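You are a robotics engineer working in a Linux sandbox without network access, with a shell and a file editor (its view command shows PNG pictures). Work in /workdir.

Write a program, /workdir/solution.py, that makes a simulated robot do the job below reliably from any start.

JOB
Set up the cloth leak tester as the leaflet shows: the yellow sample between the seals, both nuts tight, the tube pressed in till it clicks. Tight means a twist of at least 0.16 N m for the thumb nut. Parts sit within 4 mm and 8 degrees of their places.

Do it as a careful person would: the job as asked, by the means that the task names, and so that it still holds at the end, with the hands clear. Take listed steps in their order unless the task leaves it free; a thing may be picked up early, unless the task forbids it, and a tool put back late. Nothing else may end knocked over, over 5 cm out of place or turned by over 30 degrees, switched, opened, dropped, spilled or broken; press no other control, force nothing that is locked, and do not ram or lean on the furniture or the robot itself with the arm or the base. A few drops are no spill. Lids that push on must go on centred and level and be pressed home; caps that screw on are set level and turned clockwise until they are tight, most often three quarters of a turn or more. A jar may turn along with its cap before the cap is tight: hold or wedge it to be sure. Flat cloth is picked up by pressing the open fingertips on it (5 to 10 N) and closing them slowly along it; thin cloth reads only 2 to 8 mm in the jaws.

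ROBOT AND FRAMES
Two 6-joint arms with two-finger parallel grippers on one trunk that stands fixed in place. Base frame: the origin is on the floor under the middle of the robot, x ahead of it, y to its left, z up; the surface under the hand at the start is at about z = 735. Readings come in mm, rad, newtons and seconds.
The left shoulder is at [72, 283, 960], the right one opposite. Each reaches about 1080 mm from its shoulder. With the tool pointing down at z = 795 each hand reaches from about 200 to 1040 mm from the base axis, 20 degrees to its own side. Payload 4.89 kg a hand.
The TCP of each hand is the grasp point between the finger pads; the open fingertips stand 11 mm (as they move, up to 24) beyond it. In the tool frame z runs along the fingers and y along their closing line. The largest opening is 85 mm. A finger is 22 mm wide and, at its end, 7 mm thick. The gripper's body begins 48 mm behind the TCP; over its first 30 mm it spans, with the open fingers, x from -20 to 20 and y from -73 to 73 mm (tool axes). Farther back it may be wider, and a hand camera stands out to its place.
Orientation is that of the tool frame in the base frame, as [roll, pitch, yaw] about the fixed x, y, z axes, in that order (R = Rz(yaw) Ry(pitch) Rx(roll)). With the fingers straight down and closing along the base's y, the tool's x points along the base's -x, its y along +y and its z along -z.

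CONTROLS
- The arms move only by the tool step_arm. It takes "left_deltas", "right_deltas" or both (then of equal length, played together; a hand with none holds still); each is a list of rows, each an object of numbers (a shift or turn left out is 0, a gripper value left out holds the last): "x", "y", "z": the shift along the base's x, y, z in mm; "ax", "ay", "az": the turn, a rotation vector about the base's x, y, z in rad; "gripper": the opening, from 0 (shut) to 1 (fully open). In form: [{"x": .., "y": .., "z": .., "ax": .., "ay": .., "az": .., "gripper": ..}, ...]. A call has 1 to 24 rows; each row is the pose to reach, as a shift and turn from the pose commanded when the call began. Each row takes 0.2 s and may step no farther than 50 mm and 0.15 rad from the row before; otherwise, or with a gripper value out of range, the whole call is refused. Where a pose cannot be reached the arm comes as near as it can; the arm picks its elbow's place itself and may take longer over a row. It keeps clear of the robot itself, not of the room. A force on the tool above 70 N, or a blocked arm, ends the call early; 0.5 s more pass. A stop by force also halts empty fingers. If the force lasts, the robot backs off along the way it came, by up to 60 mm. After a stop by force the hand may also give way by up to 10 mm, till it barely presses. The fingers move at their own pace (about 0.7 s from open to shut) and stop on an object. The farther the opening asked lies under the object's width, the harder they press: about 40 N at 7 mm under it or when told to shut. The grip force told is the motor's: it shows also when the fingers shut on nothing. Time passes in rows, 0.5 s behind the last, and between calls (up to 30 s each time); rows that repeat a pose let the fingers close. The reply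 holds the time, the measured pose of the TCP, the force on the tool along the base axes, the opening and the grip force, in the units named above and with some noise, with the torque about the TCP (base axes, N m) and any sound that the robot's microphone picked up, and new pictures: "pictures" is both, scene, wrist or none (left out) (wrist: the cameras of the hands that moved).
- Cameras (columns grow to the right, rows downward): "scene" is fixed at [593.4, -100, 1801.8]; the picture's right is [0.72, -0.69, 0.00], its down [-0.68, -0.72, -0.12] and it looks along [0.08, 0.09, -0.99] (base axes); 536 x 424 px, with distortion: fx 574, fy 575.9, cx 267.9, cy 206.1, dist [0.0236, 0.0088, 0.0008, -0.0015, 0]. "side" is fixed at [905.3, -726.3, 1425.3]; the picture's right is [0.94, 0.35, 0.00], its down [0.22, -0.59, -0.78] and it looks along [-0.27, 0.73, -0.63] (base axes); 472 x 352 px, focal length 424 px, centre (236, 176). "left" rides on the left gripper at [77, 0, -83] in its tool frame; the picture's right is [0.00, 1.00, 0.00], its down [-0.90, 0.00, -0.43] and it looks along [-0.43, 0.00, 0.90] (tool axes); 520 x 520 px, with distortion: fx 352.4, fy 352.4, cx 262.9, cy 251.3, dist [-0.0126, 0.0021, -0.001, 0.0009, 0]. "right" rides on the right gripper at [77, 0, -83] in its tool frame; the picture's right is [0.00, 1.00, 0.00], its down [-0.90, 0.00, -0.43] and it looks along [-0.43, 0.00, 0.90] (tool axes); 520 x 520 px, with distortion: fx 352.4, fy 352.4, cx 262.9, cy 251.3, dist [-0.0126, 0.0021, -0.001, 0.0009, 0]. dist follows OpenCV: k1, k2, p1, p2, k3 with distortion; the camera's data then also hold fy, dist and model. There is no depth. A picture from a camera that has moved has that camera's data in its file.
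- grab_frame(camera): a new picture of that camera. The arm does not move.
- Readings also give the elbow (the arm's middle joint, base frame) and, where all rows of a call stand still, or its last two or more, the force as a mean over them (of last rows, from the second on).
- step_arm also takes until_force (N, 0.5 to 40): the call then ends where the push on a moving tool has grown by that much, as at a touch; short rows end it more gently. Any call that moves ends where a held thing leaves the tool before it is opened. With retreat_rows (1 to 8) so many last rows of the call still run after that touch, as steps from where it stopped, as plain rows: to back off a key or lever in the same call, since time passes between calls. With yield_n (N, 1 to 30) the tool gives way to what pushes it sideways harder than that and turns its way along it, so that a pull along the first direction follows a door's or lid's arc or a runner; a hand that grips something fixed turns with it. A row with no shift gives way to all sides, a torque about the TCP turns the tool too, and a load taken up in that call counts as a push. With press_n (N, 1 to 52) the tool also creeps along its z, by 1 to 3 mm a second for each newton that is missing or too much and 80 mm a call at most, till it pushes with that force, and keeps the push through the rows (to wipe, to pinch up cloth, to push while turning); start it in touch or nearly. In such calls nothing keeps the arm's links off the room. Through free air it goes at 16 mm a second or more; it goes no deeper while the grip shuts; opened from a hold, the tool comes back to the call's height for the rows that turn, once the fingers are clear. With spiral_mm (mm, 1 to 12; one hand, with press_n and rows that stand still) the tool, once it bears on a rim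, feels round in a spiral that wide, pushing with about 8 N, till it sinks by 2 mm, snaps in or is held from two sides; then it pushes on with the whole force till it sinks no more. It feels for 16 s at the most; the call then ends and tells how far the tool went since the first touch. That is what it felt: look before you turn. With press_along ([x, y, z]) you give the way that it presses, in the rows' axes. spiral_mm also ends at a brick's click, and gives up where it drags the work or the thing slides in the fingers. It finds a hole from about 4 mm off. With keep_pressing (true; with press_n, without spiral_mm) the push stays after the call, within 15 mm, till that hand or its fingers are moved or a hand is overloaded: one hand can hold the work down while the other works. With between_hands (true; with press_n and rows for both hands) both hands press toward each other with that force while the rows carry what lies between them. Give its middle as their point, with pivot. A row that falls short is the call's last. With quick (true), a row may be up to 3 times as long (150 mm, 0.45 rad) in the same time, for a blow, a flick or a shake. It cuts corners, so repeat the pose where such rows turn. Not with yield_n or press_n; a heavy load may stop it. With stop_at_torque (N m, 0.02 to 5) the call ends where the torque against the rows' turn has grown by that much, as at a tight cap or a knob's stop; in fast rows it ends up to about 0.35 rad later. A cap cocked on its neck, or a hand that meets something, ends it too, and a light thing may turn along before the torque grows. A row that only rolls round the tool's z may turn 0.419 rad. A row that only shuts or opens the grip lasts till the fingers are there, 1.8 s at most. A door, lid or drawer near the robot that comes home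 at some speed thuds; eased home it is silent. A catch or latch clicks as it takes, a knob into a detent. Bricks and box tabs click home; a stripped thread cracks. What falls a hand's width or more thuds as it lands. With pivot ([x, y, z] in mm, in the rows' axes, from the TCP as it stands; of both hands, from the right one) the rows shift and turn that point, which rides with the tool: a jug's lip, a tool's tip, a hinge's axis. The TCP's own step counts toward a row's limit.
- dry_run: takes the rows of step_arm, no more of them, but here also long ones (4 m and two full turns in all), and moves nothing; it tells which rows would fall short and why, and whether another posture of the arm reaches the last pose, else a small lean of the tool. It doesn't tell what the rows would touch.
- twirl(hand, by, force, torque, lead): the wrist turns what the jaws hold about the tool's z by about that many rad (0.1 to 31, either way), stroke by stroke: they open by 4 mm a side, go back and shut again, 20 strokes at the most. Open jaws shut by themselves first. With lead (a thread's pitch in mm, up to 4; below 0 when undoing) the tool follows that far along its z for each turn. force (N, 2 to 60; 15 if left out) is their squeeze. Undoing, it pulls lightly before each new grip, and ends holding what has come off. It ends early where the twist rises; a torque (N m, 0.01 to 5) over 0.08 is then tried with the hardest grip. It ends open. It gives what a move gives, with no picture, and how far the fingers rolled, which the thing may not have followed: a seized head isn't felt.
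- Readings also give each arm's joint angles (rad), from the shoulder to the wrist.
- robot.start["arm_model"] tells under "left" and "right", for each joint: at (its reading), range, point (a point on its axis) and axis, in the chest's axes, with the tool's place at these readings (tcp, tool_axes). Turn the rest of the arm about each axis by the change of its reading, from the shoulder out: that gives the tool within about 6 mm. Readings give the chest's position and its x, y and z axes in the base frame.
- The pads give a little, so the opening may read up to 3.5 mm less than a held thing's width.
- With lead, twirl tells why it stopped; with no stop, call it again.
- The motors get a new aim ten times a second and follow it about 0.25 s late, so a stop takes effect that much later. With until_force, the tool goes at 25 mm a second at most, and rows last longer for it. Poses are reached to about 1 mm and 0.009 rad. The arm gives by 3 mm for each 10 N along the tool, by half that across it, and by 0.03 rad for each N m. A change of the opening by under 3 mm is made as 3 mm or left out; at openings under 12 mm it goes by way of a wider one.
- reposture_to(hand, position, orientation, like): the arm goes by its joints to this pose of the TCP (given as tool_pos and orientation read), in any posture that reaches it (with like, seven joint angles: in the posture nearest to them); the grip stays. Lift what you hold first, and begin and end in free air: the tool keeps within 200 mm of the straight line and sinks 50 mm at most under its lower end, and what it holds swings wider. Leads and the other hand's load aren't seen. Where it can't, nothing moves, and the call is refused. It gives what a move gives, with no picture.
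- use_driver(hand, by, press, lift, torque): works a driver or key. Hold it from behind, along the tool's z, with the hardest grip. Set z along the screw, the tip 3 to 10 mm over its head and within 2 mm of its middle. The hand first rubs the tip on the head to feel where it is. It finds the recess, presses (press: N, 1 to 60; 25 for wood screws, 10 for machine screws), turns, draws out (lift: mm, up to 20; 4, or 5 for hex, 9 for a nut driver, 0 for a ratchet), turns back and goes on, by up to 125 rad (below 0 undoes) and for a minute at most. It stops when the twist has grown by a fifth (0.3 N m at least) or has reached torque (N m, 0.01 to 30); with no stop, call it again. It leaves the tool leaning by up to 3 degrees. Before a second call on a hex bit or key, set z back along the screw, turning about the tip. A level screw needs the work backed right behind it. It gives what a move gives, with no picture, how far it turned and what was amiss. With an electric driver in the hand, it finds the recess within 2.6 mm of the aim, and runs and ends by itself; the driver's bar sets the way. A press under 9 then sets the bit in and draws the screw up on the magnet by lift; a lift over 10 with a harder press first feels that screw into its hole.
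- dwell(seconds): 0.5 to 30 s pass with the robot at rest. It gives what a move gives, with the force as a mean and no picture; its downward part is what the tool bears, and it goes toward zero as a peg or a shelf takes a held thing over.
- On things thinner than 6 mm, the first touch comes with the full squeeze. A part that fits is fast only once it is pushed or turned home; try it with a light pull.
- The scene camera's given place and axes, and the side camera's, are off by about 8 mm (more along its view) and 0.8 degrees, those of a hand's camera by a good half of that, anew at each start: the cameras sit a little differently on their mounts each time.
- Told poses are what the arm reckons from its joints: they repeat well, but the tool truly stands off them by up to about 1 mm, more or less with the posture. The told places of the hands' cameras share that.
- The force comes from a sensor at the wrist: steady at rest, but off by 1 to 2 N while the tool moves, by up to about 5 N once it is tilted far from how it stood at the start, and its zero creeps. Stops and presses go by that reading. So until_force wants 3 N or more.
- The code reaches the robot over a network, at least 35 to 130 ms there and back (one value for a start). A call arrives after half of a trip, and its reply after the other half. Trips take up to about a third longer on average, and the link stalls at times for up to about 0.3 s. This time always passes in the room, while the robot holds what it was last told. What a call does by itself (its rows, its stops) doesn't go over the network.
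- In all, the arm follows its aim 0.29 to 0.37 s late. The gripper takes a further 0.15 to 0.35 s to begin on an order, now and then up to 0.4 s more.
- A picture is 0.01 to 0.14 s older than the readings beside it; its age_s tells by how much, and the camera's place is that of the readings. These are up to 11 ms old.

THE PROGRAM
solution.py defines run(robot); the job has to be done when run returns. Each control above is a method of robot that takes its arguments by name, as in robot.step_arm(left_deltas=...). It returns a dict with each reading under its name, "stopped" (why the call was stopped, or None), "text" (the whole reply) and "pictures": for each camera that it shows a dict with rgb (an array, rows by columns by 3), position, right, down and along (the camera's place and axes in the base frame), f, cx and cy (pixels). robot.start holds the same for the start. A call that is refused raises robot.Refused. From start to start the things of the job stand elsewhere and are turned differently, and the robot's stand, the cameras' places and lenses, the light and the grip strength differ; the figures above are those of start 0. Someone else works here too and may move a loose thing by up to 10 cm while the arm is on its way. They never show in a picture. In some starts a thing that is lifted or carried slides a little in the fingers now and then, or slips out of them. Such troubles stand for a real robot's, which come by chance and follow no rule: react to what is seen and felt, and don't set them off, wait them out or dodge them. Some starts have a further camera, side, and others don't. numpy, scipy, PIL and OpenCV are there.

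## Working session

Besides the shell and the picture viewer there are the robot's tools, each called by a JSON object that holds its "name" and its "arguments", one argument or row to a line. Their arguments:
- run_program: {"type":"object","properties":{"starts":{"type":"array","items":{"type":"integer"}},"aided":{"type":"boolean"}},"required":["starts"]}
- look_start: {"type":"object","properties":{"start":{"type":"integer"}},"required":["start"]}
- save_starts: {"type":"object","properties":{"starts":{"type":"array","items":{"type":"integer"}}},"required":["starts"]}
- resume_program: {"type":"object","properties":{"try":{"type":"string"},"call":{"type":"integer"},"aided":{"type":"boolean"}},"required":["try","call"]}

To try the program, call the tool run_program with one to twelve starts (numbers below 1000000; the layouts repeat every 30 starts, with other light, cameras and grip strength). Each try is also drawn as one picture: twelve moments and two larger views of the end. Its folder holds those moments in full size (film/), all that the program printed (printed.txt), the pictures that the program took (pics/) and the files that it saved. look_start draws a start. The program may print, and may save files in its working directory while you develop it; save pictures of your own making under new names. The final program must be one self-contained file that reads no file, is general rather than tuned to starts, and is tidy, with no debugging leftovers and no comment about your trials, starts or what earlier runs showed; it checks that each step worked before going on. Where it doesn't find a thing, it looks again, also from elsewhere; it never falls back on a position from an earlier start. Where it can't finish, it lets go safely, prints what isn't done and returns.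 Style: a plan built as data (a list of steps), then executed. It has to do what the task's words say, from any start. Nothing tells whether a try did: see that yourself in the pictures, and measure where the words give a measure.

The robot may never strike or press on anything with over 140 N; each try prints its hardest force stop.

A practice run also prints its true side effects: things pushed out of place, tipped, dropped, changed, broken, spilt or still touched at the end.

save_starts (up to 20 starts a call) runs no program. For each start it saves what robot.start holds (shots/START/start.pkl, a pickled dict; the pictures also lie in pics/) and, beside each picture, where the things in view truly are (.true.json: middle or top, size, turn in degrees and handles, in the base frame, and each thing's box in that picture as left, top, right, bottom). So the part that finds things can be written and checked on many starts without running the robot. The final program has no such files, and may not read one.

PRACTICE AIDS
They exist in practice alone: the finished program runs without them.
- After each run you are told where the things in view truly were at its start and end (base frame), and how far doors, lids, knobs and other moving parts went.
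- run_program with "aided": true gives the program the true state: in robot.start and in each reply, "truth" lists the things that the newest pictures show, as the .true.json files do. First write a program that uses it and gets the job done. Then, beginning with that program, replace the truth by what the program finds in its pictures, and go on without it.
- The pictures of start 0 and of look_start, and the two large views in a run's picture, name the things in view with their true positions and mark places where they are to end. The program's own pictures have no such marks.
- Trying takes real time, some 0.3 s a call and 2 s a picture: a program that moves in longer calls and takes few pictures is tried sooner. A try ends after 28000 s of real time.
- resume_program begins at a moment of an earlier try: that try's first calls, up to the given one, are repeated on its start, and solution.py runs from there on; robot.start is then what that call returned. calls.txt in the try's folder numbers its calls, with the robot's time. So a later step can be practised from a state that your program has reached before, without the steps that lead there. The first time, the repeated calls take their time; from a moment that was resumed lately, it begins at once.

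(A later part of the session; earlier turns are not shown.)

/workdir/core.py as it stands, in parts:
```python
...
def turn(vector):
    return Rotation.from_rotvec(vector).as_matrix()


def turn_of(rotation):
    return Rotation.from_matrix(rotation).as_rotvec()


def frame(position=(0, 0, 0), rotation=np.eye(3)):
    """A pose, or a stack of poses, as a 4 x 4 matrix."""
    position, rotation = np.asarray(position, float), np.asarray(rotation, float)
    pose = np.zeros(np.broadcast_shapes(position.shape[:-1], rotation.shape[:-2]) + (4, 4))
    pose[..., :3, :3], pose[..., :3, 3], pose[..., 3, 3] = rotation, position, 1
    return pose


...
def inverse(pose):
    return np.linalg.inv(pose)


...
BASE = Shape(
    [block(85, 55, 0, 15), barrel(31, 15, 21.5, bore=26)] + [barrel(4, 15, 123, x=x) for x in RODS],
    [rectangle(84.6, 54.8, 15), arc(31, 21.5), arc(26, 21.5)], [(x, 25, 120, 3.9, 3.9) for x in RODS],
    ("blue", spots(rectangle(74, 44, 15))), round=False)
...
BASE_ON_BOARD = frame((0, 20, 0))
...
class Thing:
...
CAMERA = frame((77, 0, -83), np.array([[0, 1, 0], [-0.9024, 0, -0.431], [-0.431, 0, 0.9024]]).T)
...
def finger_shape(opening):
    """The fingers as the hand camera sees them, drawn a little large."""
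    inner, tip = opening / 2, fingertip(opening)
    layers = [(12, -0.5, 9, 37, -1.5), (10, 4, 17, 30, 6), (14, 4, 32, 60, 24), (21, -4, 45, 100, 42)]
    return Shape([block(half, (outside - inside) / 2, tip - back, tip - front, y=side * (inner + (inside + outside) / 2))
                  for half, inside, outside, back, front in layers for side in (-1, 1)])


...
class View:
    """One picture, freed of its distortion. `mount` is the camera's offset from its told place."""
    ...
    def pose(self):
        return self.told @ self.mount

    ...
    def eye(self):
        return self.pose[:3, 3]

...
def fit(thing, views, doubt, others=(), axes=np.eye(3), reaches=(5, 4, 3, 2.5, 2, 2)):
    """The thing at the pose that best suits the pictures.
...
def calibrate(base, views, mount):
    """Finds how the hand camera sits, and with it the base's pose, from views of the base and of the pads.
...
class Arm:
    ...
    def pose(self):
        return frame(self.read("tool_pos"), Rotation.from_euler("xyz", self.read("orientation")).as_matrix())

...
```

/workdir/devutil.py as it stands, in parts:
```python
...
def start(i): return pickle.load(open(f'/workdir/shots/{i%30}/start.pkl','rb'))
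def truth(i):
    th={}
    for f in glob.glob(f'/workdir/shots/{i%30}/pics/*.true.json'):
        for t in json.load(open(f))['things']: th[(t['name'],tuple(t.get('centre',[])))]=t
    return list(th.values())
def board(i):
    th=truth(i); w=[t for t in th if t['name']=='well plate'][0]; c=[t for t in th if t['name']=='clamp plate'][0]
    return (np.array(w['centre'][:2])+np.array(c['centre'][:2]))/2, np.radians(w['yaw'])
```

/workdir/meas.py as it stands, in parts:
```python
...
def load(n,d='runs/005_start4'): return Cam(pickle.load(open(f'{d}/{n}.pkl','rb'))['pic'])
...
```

```bash
cd /workdir && cat src/60_arm.py src/70_job.py solution.py build.py devutil.py mont.py; ls src
```

```text
# ------------------------------------------------------------------------------------------ motion

TUCKED = np.array([0, -0.5, 1.9, 1.4, PI / 2, 0])
PARKED = TUCKED - (PI / 2, 0, 0, 0, 0, 0)


def pointing(yaw, tilt=0):
    """Fingers down and leaning by `tilt` toward the heading `yaw`, with the camera behind them."""
    return spun(Z, yaw) @ spun(Y, -tilt) @ DOWN


def blend(start, end, shares):
    shares = np.asarray(shares)[:, None]
    rotation = turn(shares * turn_of(end[:3, :3] @ start[:3, :3].T)) @ start[:3, :3]
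    return frame(start[:3, 3] + shares * (end[:3, 3] - start[:3, 3]), rotation)


def eased(length):
    """Shares of a way of so many full rows, with gentle first and last rows."""
    speeds = np.ones(int(np.ceil(length)) + 2)
    speeds[[0, -2, -1]] = 0.5, 0.5, 0.2
    speeds = np.r_[speeds, [0.15]]
    return np.cumsum(speeds) / speeds.sum()


class Arm:
    """One arm with its gripper and camera. Every move starts from the pose that was last measured."""

    def __init__(self, robot, side, world):
        self.robot, self.side, self.world = robot, side, world
        self.reply = robot.start
        self.linkage = Linkage(robot.start["arm_model"][side], np.array(robot.start["chest position"]))
        self.mount = np.eye(4)
        self.load = None        # the thing in the fingers, with its pose in the tool frame

    def read(self, name):
        return np.array(self.reply[f"{self.side}_{name}"], float)

    @property
    def pose(self):
        return frame(self.read("tool_pos"), Rotation.from_euler("xyz", self.read("orientation")).as_matrix())

    @property
    def joints(self):
        return np.delete(self.read("joint angles"), 2)

    @property
    def opening(self):
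        return int(np.clip(np.round(self.read("width")), 0, FULL_OPENING))

    def command(self, control, **arguments):
        try:
            self.reply = getattr(self.robot, control)(**arguments)
        except self.robot.Refused as refusal:
            raise Trouble(f"{control} was refused: {refusal}") from refusal
        return self.reply

    def rows(self, poses, opening=None):
        here, rows = self.pose, []
        for pose in poses:
            change = np.r_[pose[:3, 3] - here[:3, 3], turn_of(pose[:3, :3] @ here[:3, :3].T)]
            rows.append(dict(zip(("x", "y", "z", "ax", "ay", "az"), map(float, change))))
            if opening is not None:
                rows[-1]["gripper"] = float(np.clip(opening / FULL_OPENING, 0, 1))
        return {f"{self.side}_deltas": rows}

    def play(self, poses, opening=None, **options):
        """Runs through the poses. Tells why it stopped early, if it did."""
        for part in np.array_split(poses, -(-len(poses) // 22)):
            if self.command("step_arm", **self.rows(part, opening), **options)["stopped"]:
                return self.reply["stopped"]
            if "press_n" not in options and norm(self.pose[:3, 3] - part[-1][:3, 3]) > 9:
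                return "the arm fell short"
        return None

    def glide(self, pose, pace=25, opening=None, **options):
        """Goes straight to the pose, by at most `pace` mm a row. Tells why it stopped early, if it did."""
        here = self.pose
        length = max(norm(pose[:3, 3] - here[:3, 3]) / pace, norm(turn_of(pose[:3, :3] @ here[:3, :3].T)) / 0.1)
        return self.play(blend(here, pose, eased(length)), opening, **options)

    def set_jaws(self, opening):
        self.play([self.pose] * 3, opening)

    def look(self):
        picture = self.robot.grab_frame(camera=self.side)["pictures"][self.side]
        return View(picture, self.world.board, self.mount, Thing("fingers", finger_shape(self.opening), self.pose))

    def clearance(self, joints, opening, obstacles, load=None):
        """For each row of joint angles, the smallest gap from arm, hand and load to the obstacles."""
        tools, centres, radii = self.linkage.forward(joints)
        balls = hand_balls(int(opening))
        if load is not None:
            hull = carry(load.pose, load.shape.hull)
            balls = np.vstack([balls, np.c_[hull, np.zeros(len(hull))]])
        centres, radii = np.concatenate([centres, carry(tools, balls[:, :3])], 1), np.r_[radii, balls[:, 3]]
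        return np.min([(thing.distance(centres, radii + 30) - radii).min(1) for thing in obstacles], 0)

    def raised(self, joints, height):
        """Joint angles with the hand at least that high, drawn in as far as its reach demands."""
        pose = self.linkage.forward(joints[None])[0][0]
        inward = unit((np.diag(self.linkage.mirror)[:3] * self.linkage.origin - pose[:3, 3]) * (1, 1, 0))
        shifts = max(height - pose[2, 3], 0) * Z + np.arange(0, 300, 20)[:, None] * inward
        choices, within = self.linkage.joints(shifted(pose, shifts))
        return choices[within.argmax()] if within.any() else joints

    def travel(self, goal, opening=None):
        """Goes through free air to a tool pose or to joint angles, round whatever is known to be there."""
        if goal.ndim == 2:
            (goal,), (within,) = self.linkage.joints(goal[None])
            if not within:
                raise Trouble("a pose is out of reach")
        start, top = self.linkage.joints(self.pose[None])[0][0], self.world.board[2, 3]
        routes = [[start, goal]]
        routes += [[start, self.raised(start, top + up), self.raised(goal, top + up), goal] for up in range(150, 451, 50)]
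        routes += [[start, self.raised(start, top + 250), TUCKED + start * (1, 0, 0, 0, 0, 1),
                    TUCKED + goal * (1, 0, 0, 0, 0, 1), self.raised(goal, top + 250), goal]]
        unseen = Thing("unseen", Shape([block(560, 230, 0, self.world.headroom, y=20)]), self.world.board)
        obstacles = self.world.fixtures + self.world.others() + [unseen]
        best = (-FAR, None)
        for route in routes:
            path = np.vstack([np.linspace(a, b, 2 + int(np.abs(a - b).max() / 0.02)) for a, b in zip(route, route[1:])])
            gaps = self.clearance(path, max(self.opening, opening or 0), obstacles, self.load)
            gone = np.r_[0, np.cumsum(np.abs(np.diff(path, axis=0)).max(1))]
            wanted = np.minimum(20, np.minimum(gaps[0] - 1 + 40 * gone, gaps[-1] - 1 + 40 * (gone[-1] - gone)))
            best = max(best, ((gaps - wanted).min(), path), key=lambda pair: pair[0])
            if best[0] >= 0:
                break
        if best[0] < -12:
            raise Trouble("there is no clear way for the arm")
        poses = self.linkage.forward(best[1])[0]
        turns = norm(turn_of(poses[1:, :3, :3] @ poses[:-1, :3, :3].transpose(0, 2, 1)))
        pace = 42 if self.load is None else 30
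        lengths = np.r_[0, np.cumsum(np.maximum(norm(np.diff(poses[:, :3, 3], axis=0)) / pace, turns / 0.125) + 1e-9)]
        path = np.stack([np.interp(eased(lengths[-1]) * lengths[-1], lengths, angles) for angles in best[1].T], 1)
        stopped = self.play(self.linkage.forward(path)[0], opening)
        if stopped:
            raise Trouble(f"the arm was stopped on its way: {stopped}")

    def view_from(self, target, distance, wish):
        """Takes a picture of the target, with the tool turned as nearly as wished as it can be."""
        tools = pointing(*grid(np.radians(np.arange(0, 360, 10)), np.radians(np.arange(-40, 51, 5))).T)
        tools[:, :3, 3] = target - carry(tools @ CAMERA, [distance * unit(np.array([0, -0.15, 1]))])[:, 0]
        joints, within = self.linkage.joints(tools)
        costs = norm(turn_of(tools[:, :3, :3] @ wish[:3, :3].T)) + 0.02 * np.abs(joints - self.joints).max(1)
        choices = [i for i in np.argsort(costs) if within[i]][:150]
        if choices:
            gaps = self.clearance(joints[choices], FULL_OPENING, self.world.fixtures + self.world.others())
            for i in np.array(choices)[gaps > 25]:
                if self.can_go(tools[i]):
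                    self.travel(joints[i], None if self.load else FULL_OPENING)
                    return self.look()
        raise Trouble("the camera cannot be brought to look there")

    def can_go(self, pose):
        return True


PARTS = {"well plate": WELL_PLATE, "clamp plate": CLAMP_PLATE, "seal 1": SEAL, "seal 2": SEAL, "hoop": HOOP,
         "tube": TUBE, "funnel": FUNNEL, "cup": CUP, "nut 1": NUT, "nut 2": NUT, "sleeve 1": SLEEVE, "sleeve 2": SLEEVE}
import sys; sys.path.insert(0,'/workdir')
from core import *
import core, pickle, time
def run(robot):
    shots=[]
    old=Arm.look
    def look(self):
        pic=self.robot.grab_frame(camera=self.side)["pictures"][self.side]
        shots.append(dict(pic=pic,pose=self.pose,opening=self.opening))
        return View(pic,self.world.board,self.mount,Thing("fingers",finger_shape(self.opening),self.pose))
    Arm.look=look
    W=World(); sc,W.board=find_board([View(robot.start['pictures']['scene'])],745.5)
    L,A=Arm(robot,'left',W),Arm(robot,'right',W)
    L.travel(PARKED)
    yaw=turn_of(W.board[:3,:3])[2]+PI/2
    try:
        for x in(-360,-120,120,360): A.view_from(W.spot(x,0),480,pointing(yaw))
        W.things['base']=Thing('base',BASE,W.board@BASE_ON_BOARD); W.headroom=155
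        for y,t in((0,.4),(1.57,0),(0,-.4),(-1.57,0),(3,0)):
            A.view_from(W.spot(0,20,40),290,pointing(yaw+y,t))
    finally:
        pickle.dump(dict(shots=shots,board=W.board,scene=robot.start['pictures']['scene']),open('shots.pkl','wb'))
    print(A.reply['t'])
import glob,sys
src=''.join(open(f).read() for f in sorted(glob.glob('/workdir/src/[0-9]*.py')))
open('/workdir/core.py','w').write(src.rstrip('\n')+'\n')
import pickle, json, glob, numpy as np
def start(i): return pickle.load(open(f'/workdir/shots/{i%30}/start.pkl','rb'))
def truth(i):
    th={}
    for f in glob.glob(f'/workdir/shots/{i%30}/pics/*.true.json'):
        for t in json.load(open(f))['things']: th[(t['name'],tuple(t.get('centre',[])))]=t
    return list(th.values())
def board(i):
    th=truth(i); w=[t for t in th if t['name']=='well plate'][0]; c=[t for t in th if t['name']=='clamp plate'][0]
    return (np.array(w['centre'][:2])+np.array(c['centre'][:2]))/2, np.radians(w['yaw'])
import sys, numpy as np, cv2
# usage: mont.py out cols scale files...
out,cols,scale=sys.argv[1],int(sys.argv[2]),float(sys.argv[3]); fs=sys.argv[4:]
ims=[]
for f in fs:
    if f.endswith('.pkl'):
        import pickle; d=pickle.load(open(f,'rb')); im=(d['pic'] if 'pic' in d else d)['rgb'][:,:,::-1].copy()
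    else: im=cv2.imread(f)
    im=cv2.resize(im,None,fx=scale,fy=scale,interpolation=cv2.INTER_CUBIC if scale>1 else cv2.INTER_AREA)
    cv2.putText(im,f.split('/')[-1][:-4],(3,14),0,.5,(0,255,0),1); ims.append(im)
h=max(i.shape[0] for i in ims); w=max(i.shape[1] for i in ims)
ims=[np.pad(i,((0,h-i.shape[0]),(0,w-i.shape[1]),(0,0))) for i in ims]
while len(ims)%cols: ims.append(np.zeros_like(ims[0]))
cv2.imwrite(out,np.vstack([np.hstack(ims[r:r+cols]) for r in range(0,len(ims),cols)]))
10_geometry.py
20_shapes.py
30_body.py
40_vision.py
50_world.py
60_arm.py
70_job.py
```

```bash
cd /workdir && ls runs runs/005_start4 runs/006_start1 v; cat t2.py; cat shots/0/pics/000_scene.true.json | head -60; cat runs/006_start1/printed.txt | head -30; tail -5 runs/006_start1/calls.txt
```

```text
runs:
003_start25
004_start4
005_start4
006_start1
006_start12
006_start25

runs/005_start4:
base0.pkl
base1.pkl
base2.pkl
base3.pkl
base4.pkl
base5.pkl
base6.pkl
base7.pkl
base8.pkl
base9.pkl
calls.txt
clamp0.pkl
clamp1.pkl
clamp2.pkl
clamp3.pkl
cup0.pkl
film
film.png
funnel0.pkl
funnel1.pkl
hoop0.pkl
nut0.pkl
nut1.pkl
pics
printed.txt
rod0.pkl
rod1.pkl
rod2.pkl
seal0.pkl
seal1.pkl
sleeve0.pkl
sleeve1.pkl
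solution.py
tube0.pkl
tube1.pkl
w0.pkl
w19.pkl
w29.pkl
w44.pkl
w56.pkl
w70.pkl
w85.pkl
well0.pkl
well1.pkl
well2.pkl
well3.pkl
well4.pkl
well5.pkl

runs/006_start1:
calls.txt
film
film.png
pics
printed.txt
shots.pkl
solution.py

v:
a.png
b.png
scenes0.png
scenes1.png
scenes2.png
scenes3.png
import time,sys,pickle,glob,re
from core import *
import devutil as D
NAMES={'well':'well plate','clamp':'clamp plate','seal':'seal ring','hoop':'cloth sample hoop','tube':'sight tube','funnel':'funnel','cup':'drip cup','nut':'thumb nut','sleeve':'leg sleeve'}
def overlay(v,things):
    im=cv2.resize(np.clip(v.image[:,:,::-1],0,255).astype(np.uint8),None,fx=1.5,fy=1.5,interpolation=cv2.INTER_CUBIC)
    for t in things:
        P,q,_=v.outline(t)
        for p in q[v.shows(P)]: cv2.circle(im,tuple(np.round((p+.5)*1.5-.5).astype(int)),0,(0,255,0),-1)
    return im
for d in sys.argv[1:]:
    i=int(re.search(r'start(\d+)',d).group(1)); S=pickle.load(open(d+'/shots.pkl','rb'))
    W=World(); W.board=S['board'].copy(); mount=np.eye(4)
    V=[View(s['pic'],W.board,mount,Thing('f',finger_shape(s['opening']),s['pose'])) for s in S['shots']]
    t=time.time()
    base=W.search('base',BASE,V[:4],W.spot(0,20),50); m0=base.match
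    q=calibrate(base,V[4:],mount); W.things['base']=base; W.board[:]=base.pose@inverse(BASE_ON_BOARD)
    o,a=D.board(i)
    print(i,'base %.2f %.2f'%(m0,q),(W.board[:2,3]-o).round(1),W.board[2,3].round(1),np.degrees(turn_of(W.board[:3,:3])-[0,0,a]).round(2),mount[:3,3].round(1),'%.1fs'%(time.time()-t))
    T=D.truth(i); out=''
    for n,sh in PARTS.items():
        th=W.search(n,sh,V[:4]); tag=''
        if th is None or th.match<SURE:
            tag='(%.2f any)'%(th.match if th else 0); th=W.search(n,sh,V[:4],any_way=True)
        if th is None: out+=f' {n}:NONE'; continue
        W.things[n]=th
        e=min((np.array(t['centre'])-th.middle for t in T if t['name']==NAMES[n.split()[0]]),key=np.linalg.norm)
        tilt=np.degrees(np.arccos(th.pose[2,2]))
        out+=f" {n.split()[0]}{tag}:{th.match:.2f}/{np.linalg.norm(e):.1f}"+(f'/T{tilt:.0f}' if tilt>2 else '')
    print('  ',out,'%.1fs'%(time.time()-t))
cv2.imwrite('v/a.png',np.vstack([np.hstack([overlay(v,W.things.values()) for v in V[k:k+2]]) for k in(0,2)]))
{"time_s": 0.0, "things": [{"name": "drip cup", "centre": [687.0, -201.0, 769.0], "size": [51.0, 50.0, 45.0], "yaw": -49.0, "tilt": 0, "foot_top_z": [746.0, 791.0], "box": [335, 264, 366, 293]}, {"name": "leg sleeve", "centre": [541.0, 340.0, 773.0], "size": [19.0, 19.0, 55.0], "yaw": 136.0, "tilt": 0, "foot_top_z": [746.0, 801.0], "box": [79, 112, 99, 129]}, {"name": "leg sleeve", "centre": [518.0, 40.0, 773.0], "size": [19.0, 19.0, 55.0], "yaw": 30.0, "tilt": 0, "foot_top_z": [746.0, 801.0], "box": [182, 241, 197, 252]}, {"name": "well plate", "centre": [576.0, 124.0, 769.0], "size": [144.0, 56.0, 30.0], "yaw": -45.0, "tilt": 0, "foot_top_z": [754.0, 784.0], "box": [144, 176, 223, 209]}, {"name": "seal ring", "centre": [700.0, 148.0, 757.0], "size": [44.0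, 44.0, 6.0], "yaw": -45.0, "tilt": 0, "foot_top_z": [754.0, 760.0], "box": [211, 126, 235, 150]}, {"name": "seal ring", "centre": [640.0, 209.0, 757.0], "size": [44.0, 44.0, 6.0], "yaw": -45.0, "tilt": 0, "foot_top_z": [754.0, 760.0], "box": [166, 125, 190, 149]}, {"name": "cloth sample hoop", "centre": [580.0, 269.0, 758.0], "size": [44.0, 44.0, 9.0], "yaw": -45.0, "tilt": 0, "foot_top_z": [754.0, 763.0], "box": [121, 123, 145, 148]}, {"name": "clamp plate", "centre": [902.0, -202.0, 766.0], "size": [144.0, 56.0, 24.0], "yaw": -45.0, "tilt": 0, "foot_top_z": [754.0, 778.0], "box": [392, 182, 472, 214]}, {"name": "funnel", "centre": [979.0, -154.0, 776.0], "size": [56.0, 56.0, 60.0], "yaw": 134.0, "tilt": 0, "foot_top_z": [746.0, 806.0], "box": [433, 131, 466, 162]}, {"name": "thumb nut", "centre": [771.0, -226.0, 753.0], "size": [29.0, 29.0, 15.0], "yaw": 158.0, "tilt": 0, "foot_top_z": [746.0, 761.0], "box": [382, 249, 400, 265]}, {"name": "thumb nut", "centre": [831.0, -286.0, 753.0], "size": [29.0, 29.0, 15.0], "yaw": -45.0, "tilt": 0, "foot_top_z": [746.0, 761.0], "box": [429, 250, 446, 266]}, {"name": "sight tube", "centre": [937.0, -81.0, 821.0], "size": [25.0, 25.0, 150.0], "yaw": -45.0, "tilt": 0, "foot_top_z": [746.0, 896.0], "box": [391, 112, 424, 147]}, {"name": "tester base", "centre": [753.0, -25.0, 807.0], "size": [170.0, 110.0, 123.0], "yaw": -45.0, "tilt": 0, "foot_top_z": [746.0, 869.0], "box": [261, 154, 353, 215]}, {"name": "grey work board", "centre": [739.0, -39.0, 753.0], "size": [840.0, 330.0, 36.0], "yaw": -45.0, "tilt": 0, "foot_top_z": [735.0, 771.0], "box": [78, 106, 535, 291]}, {"name": "tester leaflet", "centre": [933.0, 155.0, 868.0], "size": [420.0, 193.0, 265.0], "yaw": -45.0, "tilt": 0, "foot_top_z": [735.0, 1000.0], "box": [185, -13, 452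, 107]}]}44.1
17 35.4 s grab_frame
18 39.6 s step_arm
19 39.7 s grab_frame
20 44.1 s step_arm
21 44.2 s grab_frame
```

View /workdir/start0/pics/000_side.png

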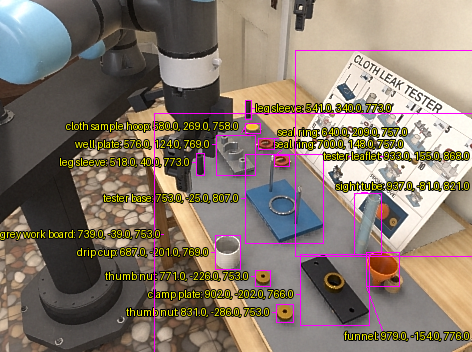

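```bash
cd /workdir && python3 - <<'E'
import devutil as D, numpy as np
from core import *
for i in (0,1,2):
    s=D.start(i); p=s['pictures']['right']
    print({k:v for k,v in p.items() if k!='rgb'})
    T=frame(s['right_tool_pos'],Rotation.from_euler('xyz',s['right_orientation']).as_matrix())
    v=View(p); C=inverse(T)@v.told
    print(s['right_tool_pos'],s['right_orientation'],C[:3,3].round(2),turn_of(C[:3,:3]@CAMERA[:3,:3].T).round(4))
print(s['arm_model']['right']['range'])
print([ (t['name'],t['centre'],t['yaw'],t['tilt'],t['size']) for t in D.truth(1) if 'sleeve' in t['name']])
print([ (t['name'],t['centre'],t['yaw'],t['tilt'],t['size']) for t in D.truth(8) if 'cup' in t['name']])
E
```

```text
{'position': array([ 590.8, -267.4, 1112.7]), 'right': array([ 1.6e-03,  1.0e+00, -8.0e-04]), 'down': array([ 0.9024, -0.0011,  0.431 ]), 'along': array([ 0.431 , -0.0014, -0.9024]), 'f': 352.4, 'cx': 262.9, 'cy': 251.3, 'fy': 352.4, 'dist': array([-0.0126,  0.0021, -0.001 ,  0.0009,  0.    ]), 'model': 'radial', 'age_s': 0.11}
[667.2, -268.1, 1030.0] [-3.141, 0.002, 3.14] [ 76.24   0.53 -82.85] [0.0002 0.002  0.    ]
{'position': array([ 131.7, -912.3, 1102.9]), 'right': array([-0.0012,  1.    , -0.0015]), 'down': array([0.9027, 0.0017, 0.4302]), 'along': array([ 4.302e-01, -9.000e-04, -9.027e-01]), 'f': 352.4, 'cx': 262.9, 'cy': 251.3, 'fy': 352.4, 'dist': array([-0.0126,  0.0021, -0.001 ,  0.0009,  0.    ]), 'model': 'radial', 'age_s': 0.036}
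[208.3, -911.6, 1020.0] [-3.14, 0.0, 3.141] [ 76.6   -0.88 -82.9 ] [-0.0001  0.0008 -0.0018]
{'position': array([ 430. , -323.2, 1101.1]), 'right': array([8.e-04, 1.e+00, 1.e-04]), 'down': array([ 9.017e-01, -8.000e-04,  4.323e-01]), 'along': array([ 4.323e-01, -2.000e-04, -9.017e-01]), 'f': 352.4, 'cx': 262.9, 'cy': 251.3, 'fy': 352.4, 'dist': array([-0.0126,  0.0021, -0.001 ,  0.0009,  0.    ]), 'model': 'radial', 'age_s': 0.131}
[506.2, -323.5, 1018.2] [-3.142, 0.002, 3.141] [ 76.03   0.29 -83.05] [0.0003 0.0005 0.0002]
[[-2.96706, 2.96706], [-1.65806, 1.95477], [0.0, 0.0], [0.03491, 2.86234], [-1.15192, 4.76475], [-2.96706, 2.96706], [-3.05433, 3.05433]]
[('leg sleeve', [651.0, -210.0, 744.0], 94.0, 90, [19.0, 19.0, 55.0]), ('leg sleeve', [500.0, -346.0, 773.0], 26.0, 0, [19.0, 19.0, 55.0])]
[('drip cup', [311.0, -255.0, 764.0], -8.0, 17, [51.0, 50.0, 45.0])]
```

```bash
cd /workdir && python3 - <<'E'
import devutil as D, numpy as np, pickle, glob
from core import *
np.set_printoptions(suppress=True,linewidth=200)
R=[]
for i in range(30):
    s=D.start(i)
    for side in ('right','left'):
        p=s['pictures'][side]
        T=frame(s[side+'_tool_pos'],Rotation.from_euler('xyz',s[side+'_orientation']).as_matrix())
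        C=inverse(T)@View(p).told; R.append(np.r_[C[:3,3],1000*turn_of(C[:3,:3]@CAMERA[:3,:3].T)])
R=np.array(R); print(R[::2].mean(0).round(2),R[::2].std(0).round(2)); print(R[1::2].mean(0).round(2),R[1::2].std(0).round(2))
for f in sorted(glob.glob('runs/005_start4/*.pkl'))[::3]:
    d=pickle.load(open(f,'rb'))
    if f.endswith('base0.pkl'): print(d.keys())
    T=d.get('T',d.get('pose'))
    if T is None: continue
    C=inverse(T)@View(d['pic']).told; print(f[-12:],C[:3,3].round(2),(1000*turn_of(C[:3,:3]@CAMERA[:3,:3].T)).round(1))
E
```

```text
[ 76.84   0.15 -82.7    0.12   1.15  -0.32] [0.71 0.7  0.2  0.89 0.83 1.04]
[ 76.8    0.07 -82.34   0.1    1.06  -0.29] [0.41 0.45 0.19 0.88 1.02 1.19]
dict_keys(['pic', 'pose', 'w'])Traceback (most recent call last):
  File "<stdin>", line 17, in <module>
  File "/workdir/core.py", line 51, in inverse
    return np.linalg.inv(pose)
           ~~~~~~~~~~~~~^^^^^^
    a, wrap = _makearray(a)
              ~~~~~~~~~~^^^
    new = asarray(a)
ValueError: setting an array element with a sequence. The requested array has an inhomogeneous shape after 2 dimensions. The detected shape was (2, 3) + inhomogeneous part.
```

```bash
cd /workdir && python3 - <<'E'
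import devutil as D, numpy as np, pickle, glob
from core import *
np.set_printoptions(suppress=True,linewidth=200)
for f in sorted(glob.glob('runs/005_start4/*.pkl'))[::3]:
    d=pickle.load(open(f,'rb'))
    p,o=d['pose']
    o=np.array(o)
    T=frame(p,o if o.ndim==2 else Rotation.from_euler('xyz',o).as_matrix())
    C=inverse(T)@View(d['pic']).told; print(f[-12:],C[:3,3].round(2),(1000*turn_of(C[:3,:3]@CAMERA[:3,:3].T)).round(1))
s=D.start(4);p=s['pictures']['right'];side='right'
T=frame(s[side+'_tool_pos'],Rotation.from_euler('xyz',s[side+'_orientation']).as_matrix())
print((inverse(T)@View(p).told)[:3,3])
print(s['text'][:1500])
E
```

```text
t4/base0.pkl [ 77.2   -0.67 -82.7 ] [-0.2  0.6  0.5]
t4/base3.pkl [ 77.38   0.47 -82.02] [-0.6  0.2  0.8]
t4/base6.pkl [ 76.2   -0.11 -82.97] [-1.2  0.5  1. ]
t4/base9.pkl [ 77.87   0.14 -83.1 ] [1.2 1.1 2.1]
4/clamp2.pkl [ 77.57  -0.44 -82.91] [-0.3  0.4  1.2]
/funnel0.pkl [ 77.64  -0.5  -82.5 ] [-1.  -0.4  0.9]
rt4/nut0.pkl [ 77.35  -0.55 -82.57] [ 0.2 -0.6  0.8]
rt4/rod1.pkl [ 77.56  -0.54 -83.09] [-0.2 -0.3  0.4]
t4/seal1.pkl [ 76.72  -0.66 -82.37] [0.8 0.8 0.1]
t4/tube0.pkl [ 77.76  -0.27 -82.51] [ 0.9 -0.1  1.2]
art4/w19.pkl [ 77.45  -0.19 -82.73] [ 0.2 -0.9  1.9]
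art4/w56.pkl [ 77.45  -0.19 -82.73] [ 0.2 -0.9  1.9]
t4/well0.pkl [ 77.45  -0.56 -82.83] [-0.4  0.7  2.2]
t4/well3.pkl [ 76.29  -0.77 -82.8 ] [-0.8  0.8  0.7]
[ 77.39983064  -0.46525682 -82.79981735]
t: 0.0
left_tool_pos: [591.0, 198.2, 1053.3]
left_orientation: [-3.141, 0.0, -3.142]
left_wrist_force: [0.0, 0.1, 0.3]
left_wrist_torque: [0.01, 0.02, 0.0]
left_width: 85.2
left_grasp_force: 0.1
left_joint angles: [0.161, 0.182, 0.0, 1.602, 1.784, 1.571, 0.161]
left_elbow: [134.0, 400.9, 1378.1]
right_tool_pos: [633.7, -227.3, 1001.3]
right_orientation: [3.142, 0.0, -3.142]
right_wrist_force: [0.0, -0.1, 0.1]
right_wrist_torque: [0.02, 0.0, 0.0]
right_width: 85.2
right_grasp_force: 0.0
right_joint angles: [0.101, 0.283, 0.0, 1.613, 1.895, 1.571, 0.101]
right_elbow: [177.0, -401.1, 1368.0]
chest position: [0.0, 0.1, 959.9]
chest axes: [[1.0, 0.0, 0.0], [0.0, 1.0, 0.0], [0.0, 0.0, 1.0]]
```

```bash
cd /workdir && cat t3.py | head -30; sed -n 1,40p runs/005_start4/solution.py; cat > t5.py <<'E'
import devutil as D, numpy as np, pickle, glob, re
from core import *
np.set_printoptions(suppress=True,linewidth=200)
def go(i,shots):
    o,a=D.board(i); B=frame((*o,745.5),turn(a*Z))
    for mode in ('told','read'):
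        mount=np.eye(4); V=[]
        for s in shots:
            v=View(s['pic'],B,mount,Thing('f',finger_shape(85),s['pose']))
            if mode=='read': v.told=s['pose']@CAMERA
            V.append(v)
        base,q=calibrate(Thing('base',BASE,B@BASE_ON_BOARD),V,mount)
        errs=[fit(base,[v],(2,2,2,.001,.001,.001)).pose[:3,3]-base.pose[:3,3] for v in V[-5:]]
        print(i,mode,'%.3f'%q,((base.pose@inverse(BASE_ON_BOARD))[:3,3]-B[:3,3]).round(1),mount[:3,3].round(1),np.std(errs,0).round(2))
sh=[]
for f in sorted(glob.glob('runs/005_start4/base*.pkl')):
    d=pickle.load(open(f,'rb')); p,o=d['pose']; o=np.array(o)
    sh.append(dict(pic=d['pic'],pose=frame(p,o if o.ndim==2 else Rotation.from_euler('xyz',o).as_matrix())))
go(4,sh)
for i in (1,12,25): go(i,pickle.load(open(f'runs/006_start{i}/shots.pkl','rb'))['shots'])
E
python3 t5.py
```

```text
import time,sys,pickle,glob,re
from core import *
import core
import devutil as D
np.set_printoptions(linewidth=200,suppress=True)
oseek=core.seek; log=[]
def sk(*a,**k):
    r=oseek(*a,**k); log.append(r); return r
core.seek=sk
for d in sys.argv[1:]:
    i=int(re.search(r'start(\d+)',d).group(1)); S=pickle.load(open(d+'/shots.pkl','rb'))
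    W=World(); W.board=S['board'].copy(); mount=np.eye(4); t=time.time(); log.clear()
    V=[View(s['pic'],W.board,mount,Thing('f',finger_shape(s['opening']),s['pose'])) for s in S['shots']]
    base=W.search('base',BASE,V[:4],W.spot(0,20),50)
    base,q=calibrate(base,V,mount); W.board[:]=base.pose@inverse(BASE_ON_BOARD)
    o,a=D.board(i)
    print(i,'%.2f'%q,(W.board[:2,3]-o).round(1),W.board[2,3].round(1),np.degrees(turn_of(W.board[:3,:3])-[0,0,a]).round(2),mount[:3,3].round(1),np.degrees(turn_of(mount[:3,:3])).round(2),[round(float(t.match),2) for t in log],round(time.time()-t,1))
    hand=View({**V[0].picture,"rgb":np.mean([v.picture["rgb"] for v in V],0)},mount=mount); hand.told=CAMERA
    f=fit(Thing('p',PADS,np.eye(4)),[hand],(2,2,2,.01,.01,.01)); print('   pads',f.match.round(2),f.pose[:3,3].round(2),np.degrees(turn_of(f.pose[:3,:3])).round(2))
    for v,s in zip(V,S['shots']):
        f=fit(base,[v],(3,3,.1,1e-4,1e-4,.02)); dd=inverse(s['pose']@CAMERA)@v.told
        print('   %.2f %.2f'%(agreement(base,[v]),f.match),(f.pose[:3,3]-base.pose[:3,3]).round(2),np.degrees(turn_of(f.pose[:3,:3]@base.pose[:3,:3].T))[2].round(2),'drift',dd[:3,3].round(1),np.degrees(turn_of(dd[:3,:3])).round(2))
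import sys; sys.path.insert(0,'/workdir')
from lib0 import *
def run(robot):
    o=np.array([495.,-100,0]); a=np.radians(-90)
    U=np.array([np.cos(a),np.sin(a),0]); V=np.array([-U[1],U[0],0]); Z=np.array([0,0,1.])
    P=lambda u,v,z:o+u*U+v*V+z*Z
    L=Arm(robot,'left'); A=Arm(robot,'right')
    r=L.go([350,700,1100])
    def look(name,target,dist,yaw,tilt,up=None):
        R=tool(yaw,tilt); cam=target-dist*(R@np.array([-.431,0,.9024]))
        p=cam-R@np.array([77,0,-83.])
        if up: 
            A.go([*A.p[:2],up]); A.go([*p[:2],up],R)
        A.go(p,R,hold=2); r=A.snap(name); print(name,p.round(),A.last['right_joint angles'])
        return r
    for i,(y,t) in enumerate([(0,0),(1.5,0),(2.9,0),(1.5,-.4),(0,-.4),(-1.5,0),(-2.4,0),(-1.5,.4),(0,.45),(0.8,.4)]):
        look(f'base{i}',P(0,20,800),240,y,t,up=1000 if i==0 else None)
    look('rod0',P(58,20,860),135,0,0.0)
    look('rod1',P(58,20,860),125,0,0.75)
    look('rod2',P(-58,20,860),125,0,0.75)
    for i,(y,t) in enumerate([(0,0),(1.5,0),(0,-.4),(-1.5,0),(0,.55)]):
        look(f'well{i}',P(-230,0,775),165,y,t,up=1000 if i==0 else None)
    look('well5',P(-288,0,780),125,0,-.4)
    look('seal0',P(-245,105,757),135,0,-.3,up=900)
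    look('seal1',P(-290,105,757),170,-1.2,0.4,up=900)
    look('hoop0',P(-330,105,757),135,0,-.3,up=900)
    for i,(y,t) in enumerate([(0,-.4),(1.5,0),(0,0),(0,.5)]):
        look(f'clamp{i}',P(230,0,770),165,y,t,up=1000 if i<3 else None)
    look('nut0',P(170,-110,755),135,0,-.4,up=950)
    look('nut1',P(170,-110,755),145,1.57,.6,up=950)
    look('sleeve0',P(78,-126,800),130,0,-.4,up=950)
    look('sleeve1',P(78,-126,780),170,1.57,.6,up=950)
    look('cup0',P(-55,-142,780),150,0,-.4,up=950)
    look('funnel0',P(231,128,780),230,0,-.4,up=1000)
    look('funnel1',P(231,128,775),200,0.9,.6,up=1000)
    look('tube0',P(170,110,896),135,0,-.4,up=1000)
    look('tube1',P(170,110,830),250,0,.7,up=1000)
    A.go(P(200,-50,1000),tool(0))
    A.go(P(-100,-80,900),tool(0))
    for w in (85,70,56,44,29,19,0):
4 told 0.224 [-0.6 -0.6 -0.1] [-2.8 -4.8 -5.3] [0.19 0.25 0.42]
4 read 0.230 [-0.1 -0.   0.6] [-3.1 -4.6 -5.4] [0.22 0.31 0.27]
1 told 0.213 [ 0.5 -1.  -0.2] [-1.3  0.1  4.1] [0.1  0.34 0.93]
1 read 0.219 [ 0.3 -0.3  0. ] [-1.4  0.2  4.1] [0.21 0.53 0.94]
12 told 0.270 [-0.9  1.3 -2.6] [ 1.3  2.6 -1.4] [0.31 0.41 0.98]
12 read 0.271 [-0.6  0.3 -2. ] [ 1.1  3.  -2. ] [0.22 0.39 1.04]
25 told 0.222 [ 0.  -0.8 -0.1] [-2.9  1.2  3.4] [0.13 0.16 0.4 ]
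25 read 0.239 [-0.3 -0.6  0.3] [-3.1  1.3  3.4] [0.11 0.25 0.39]
```

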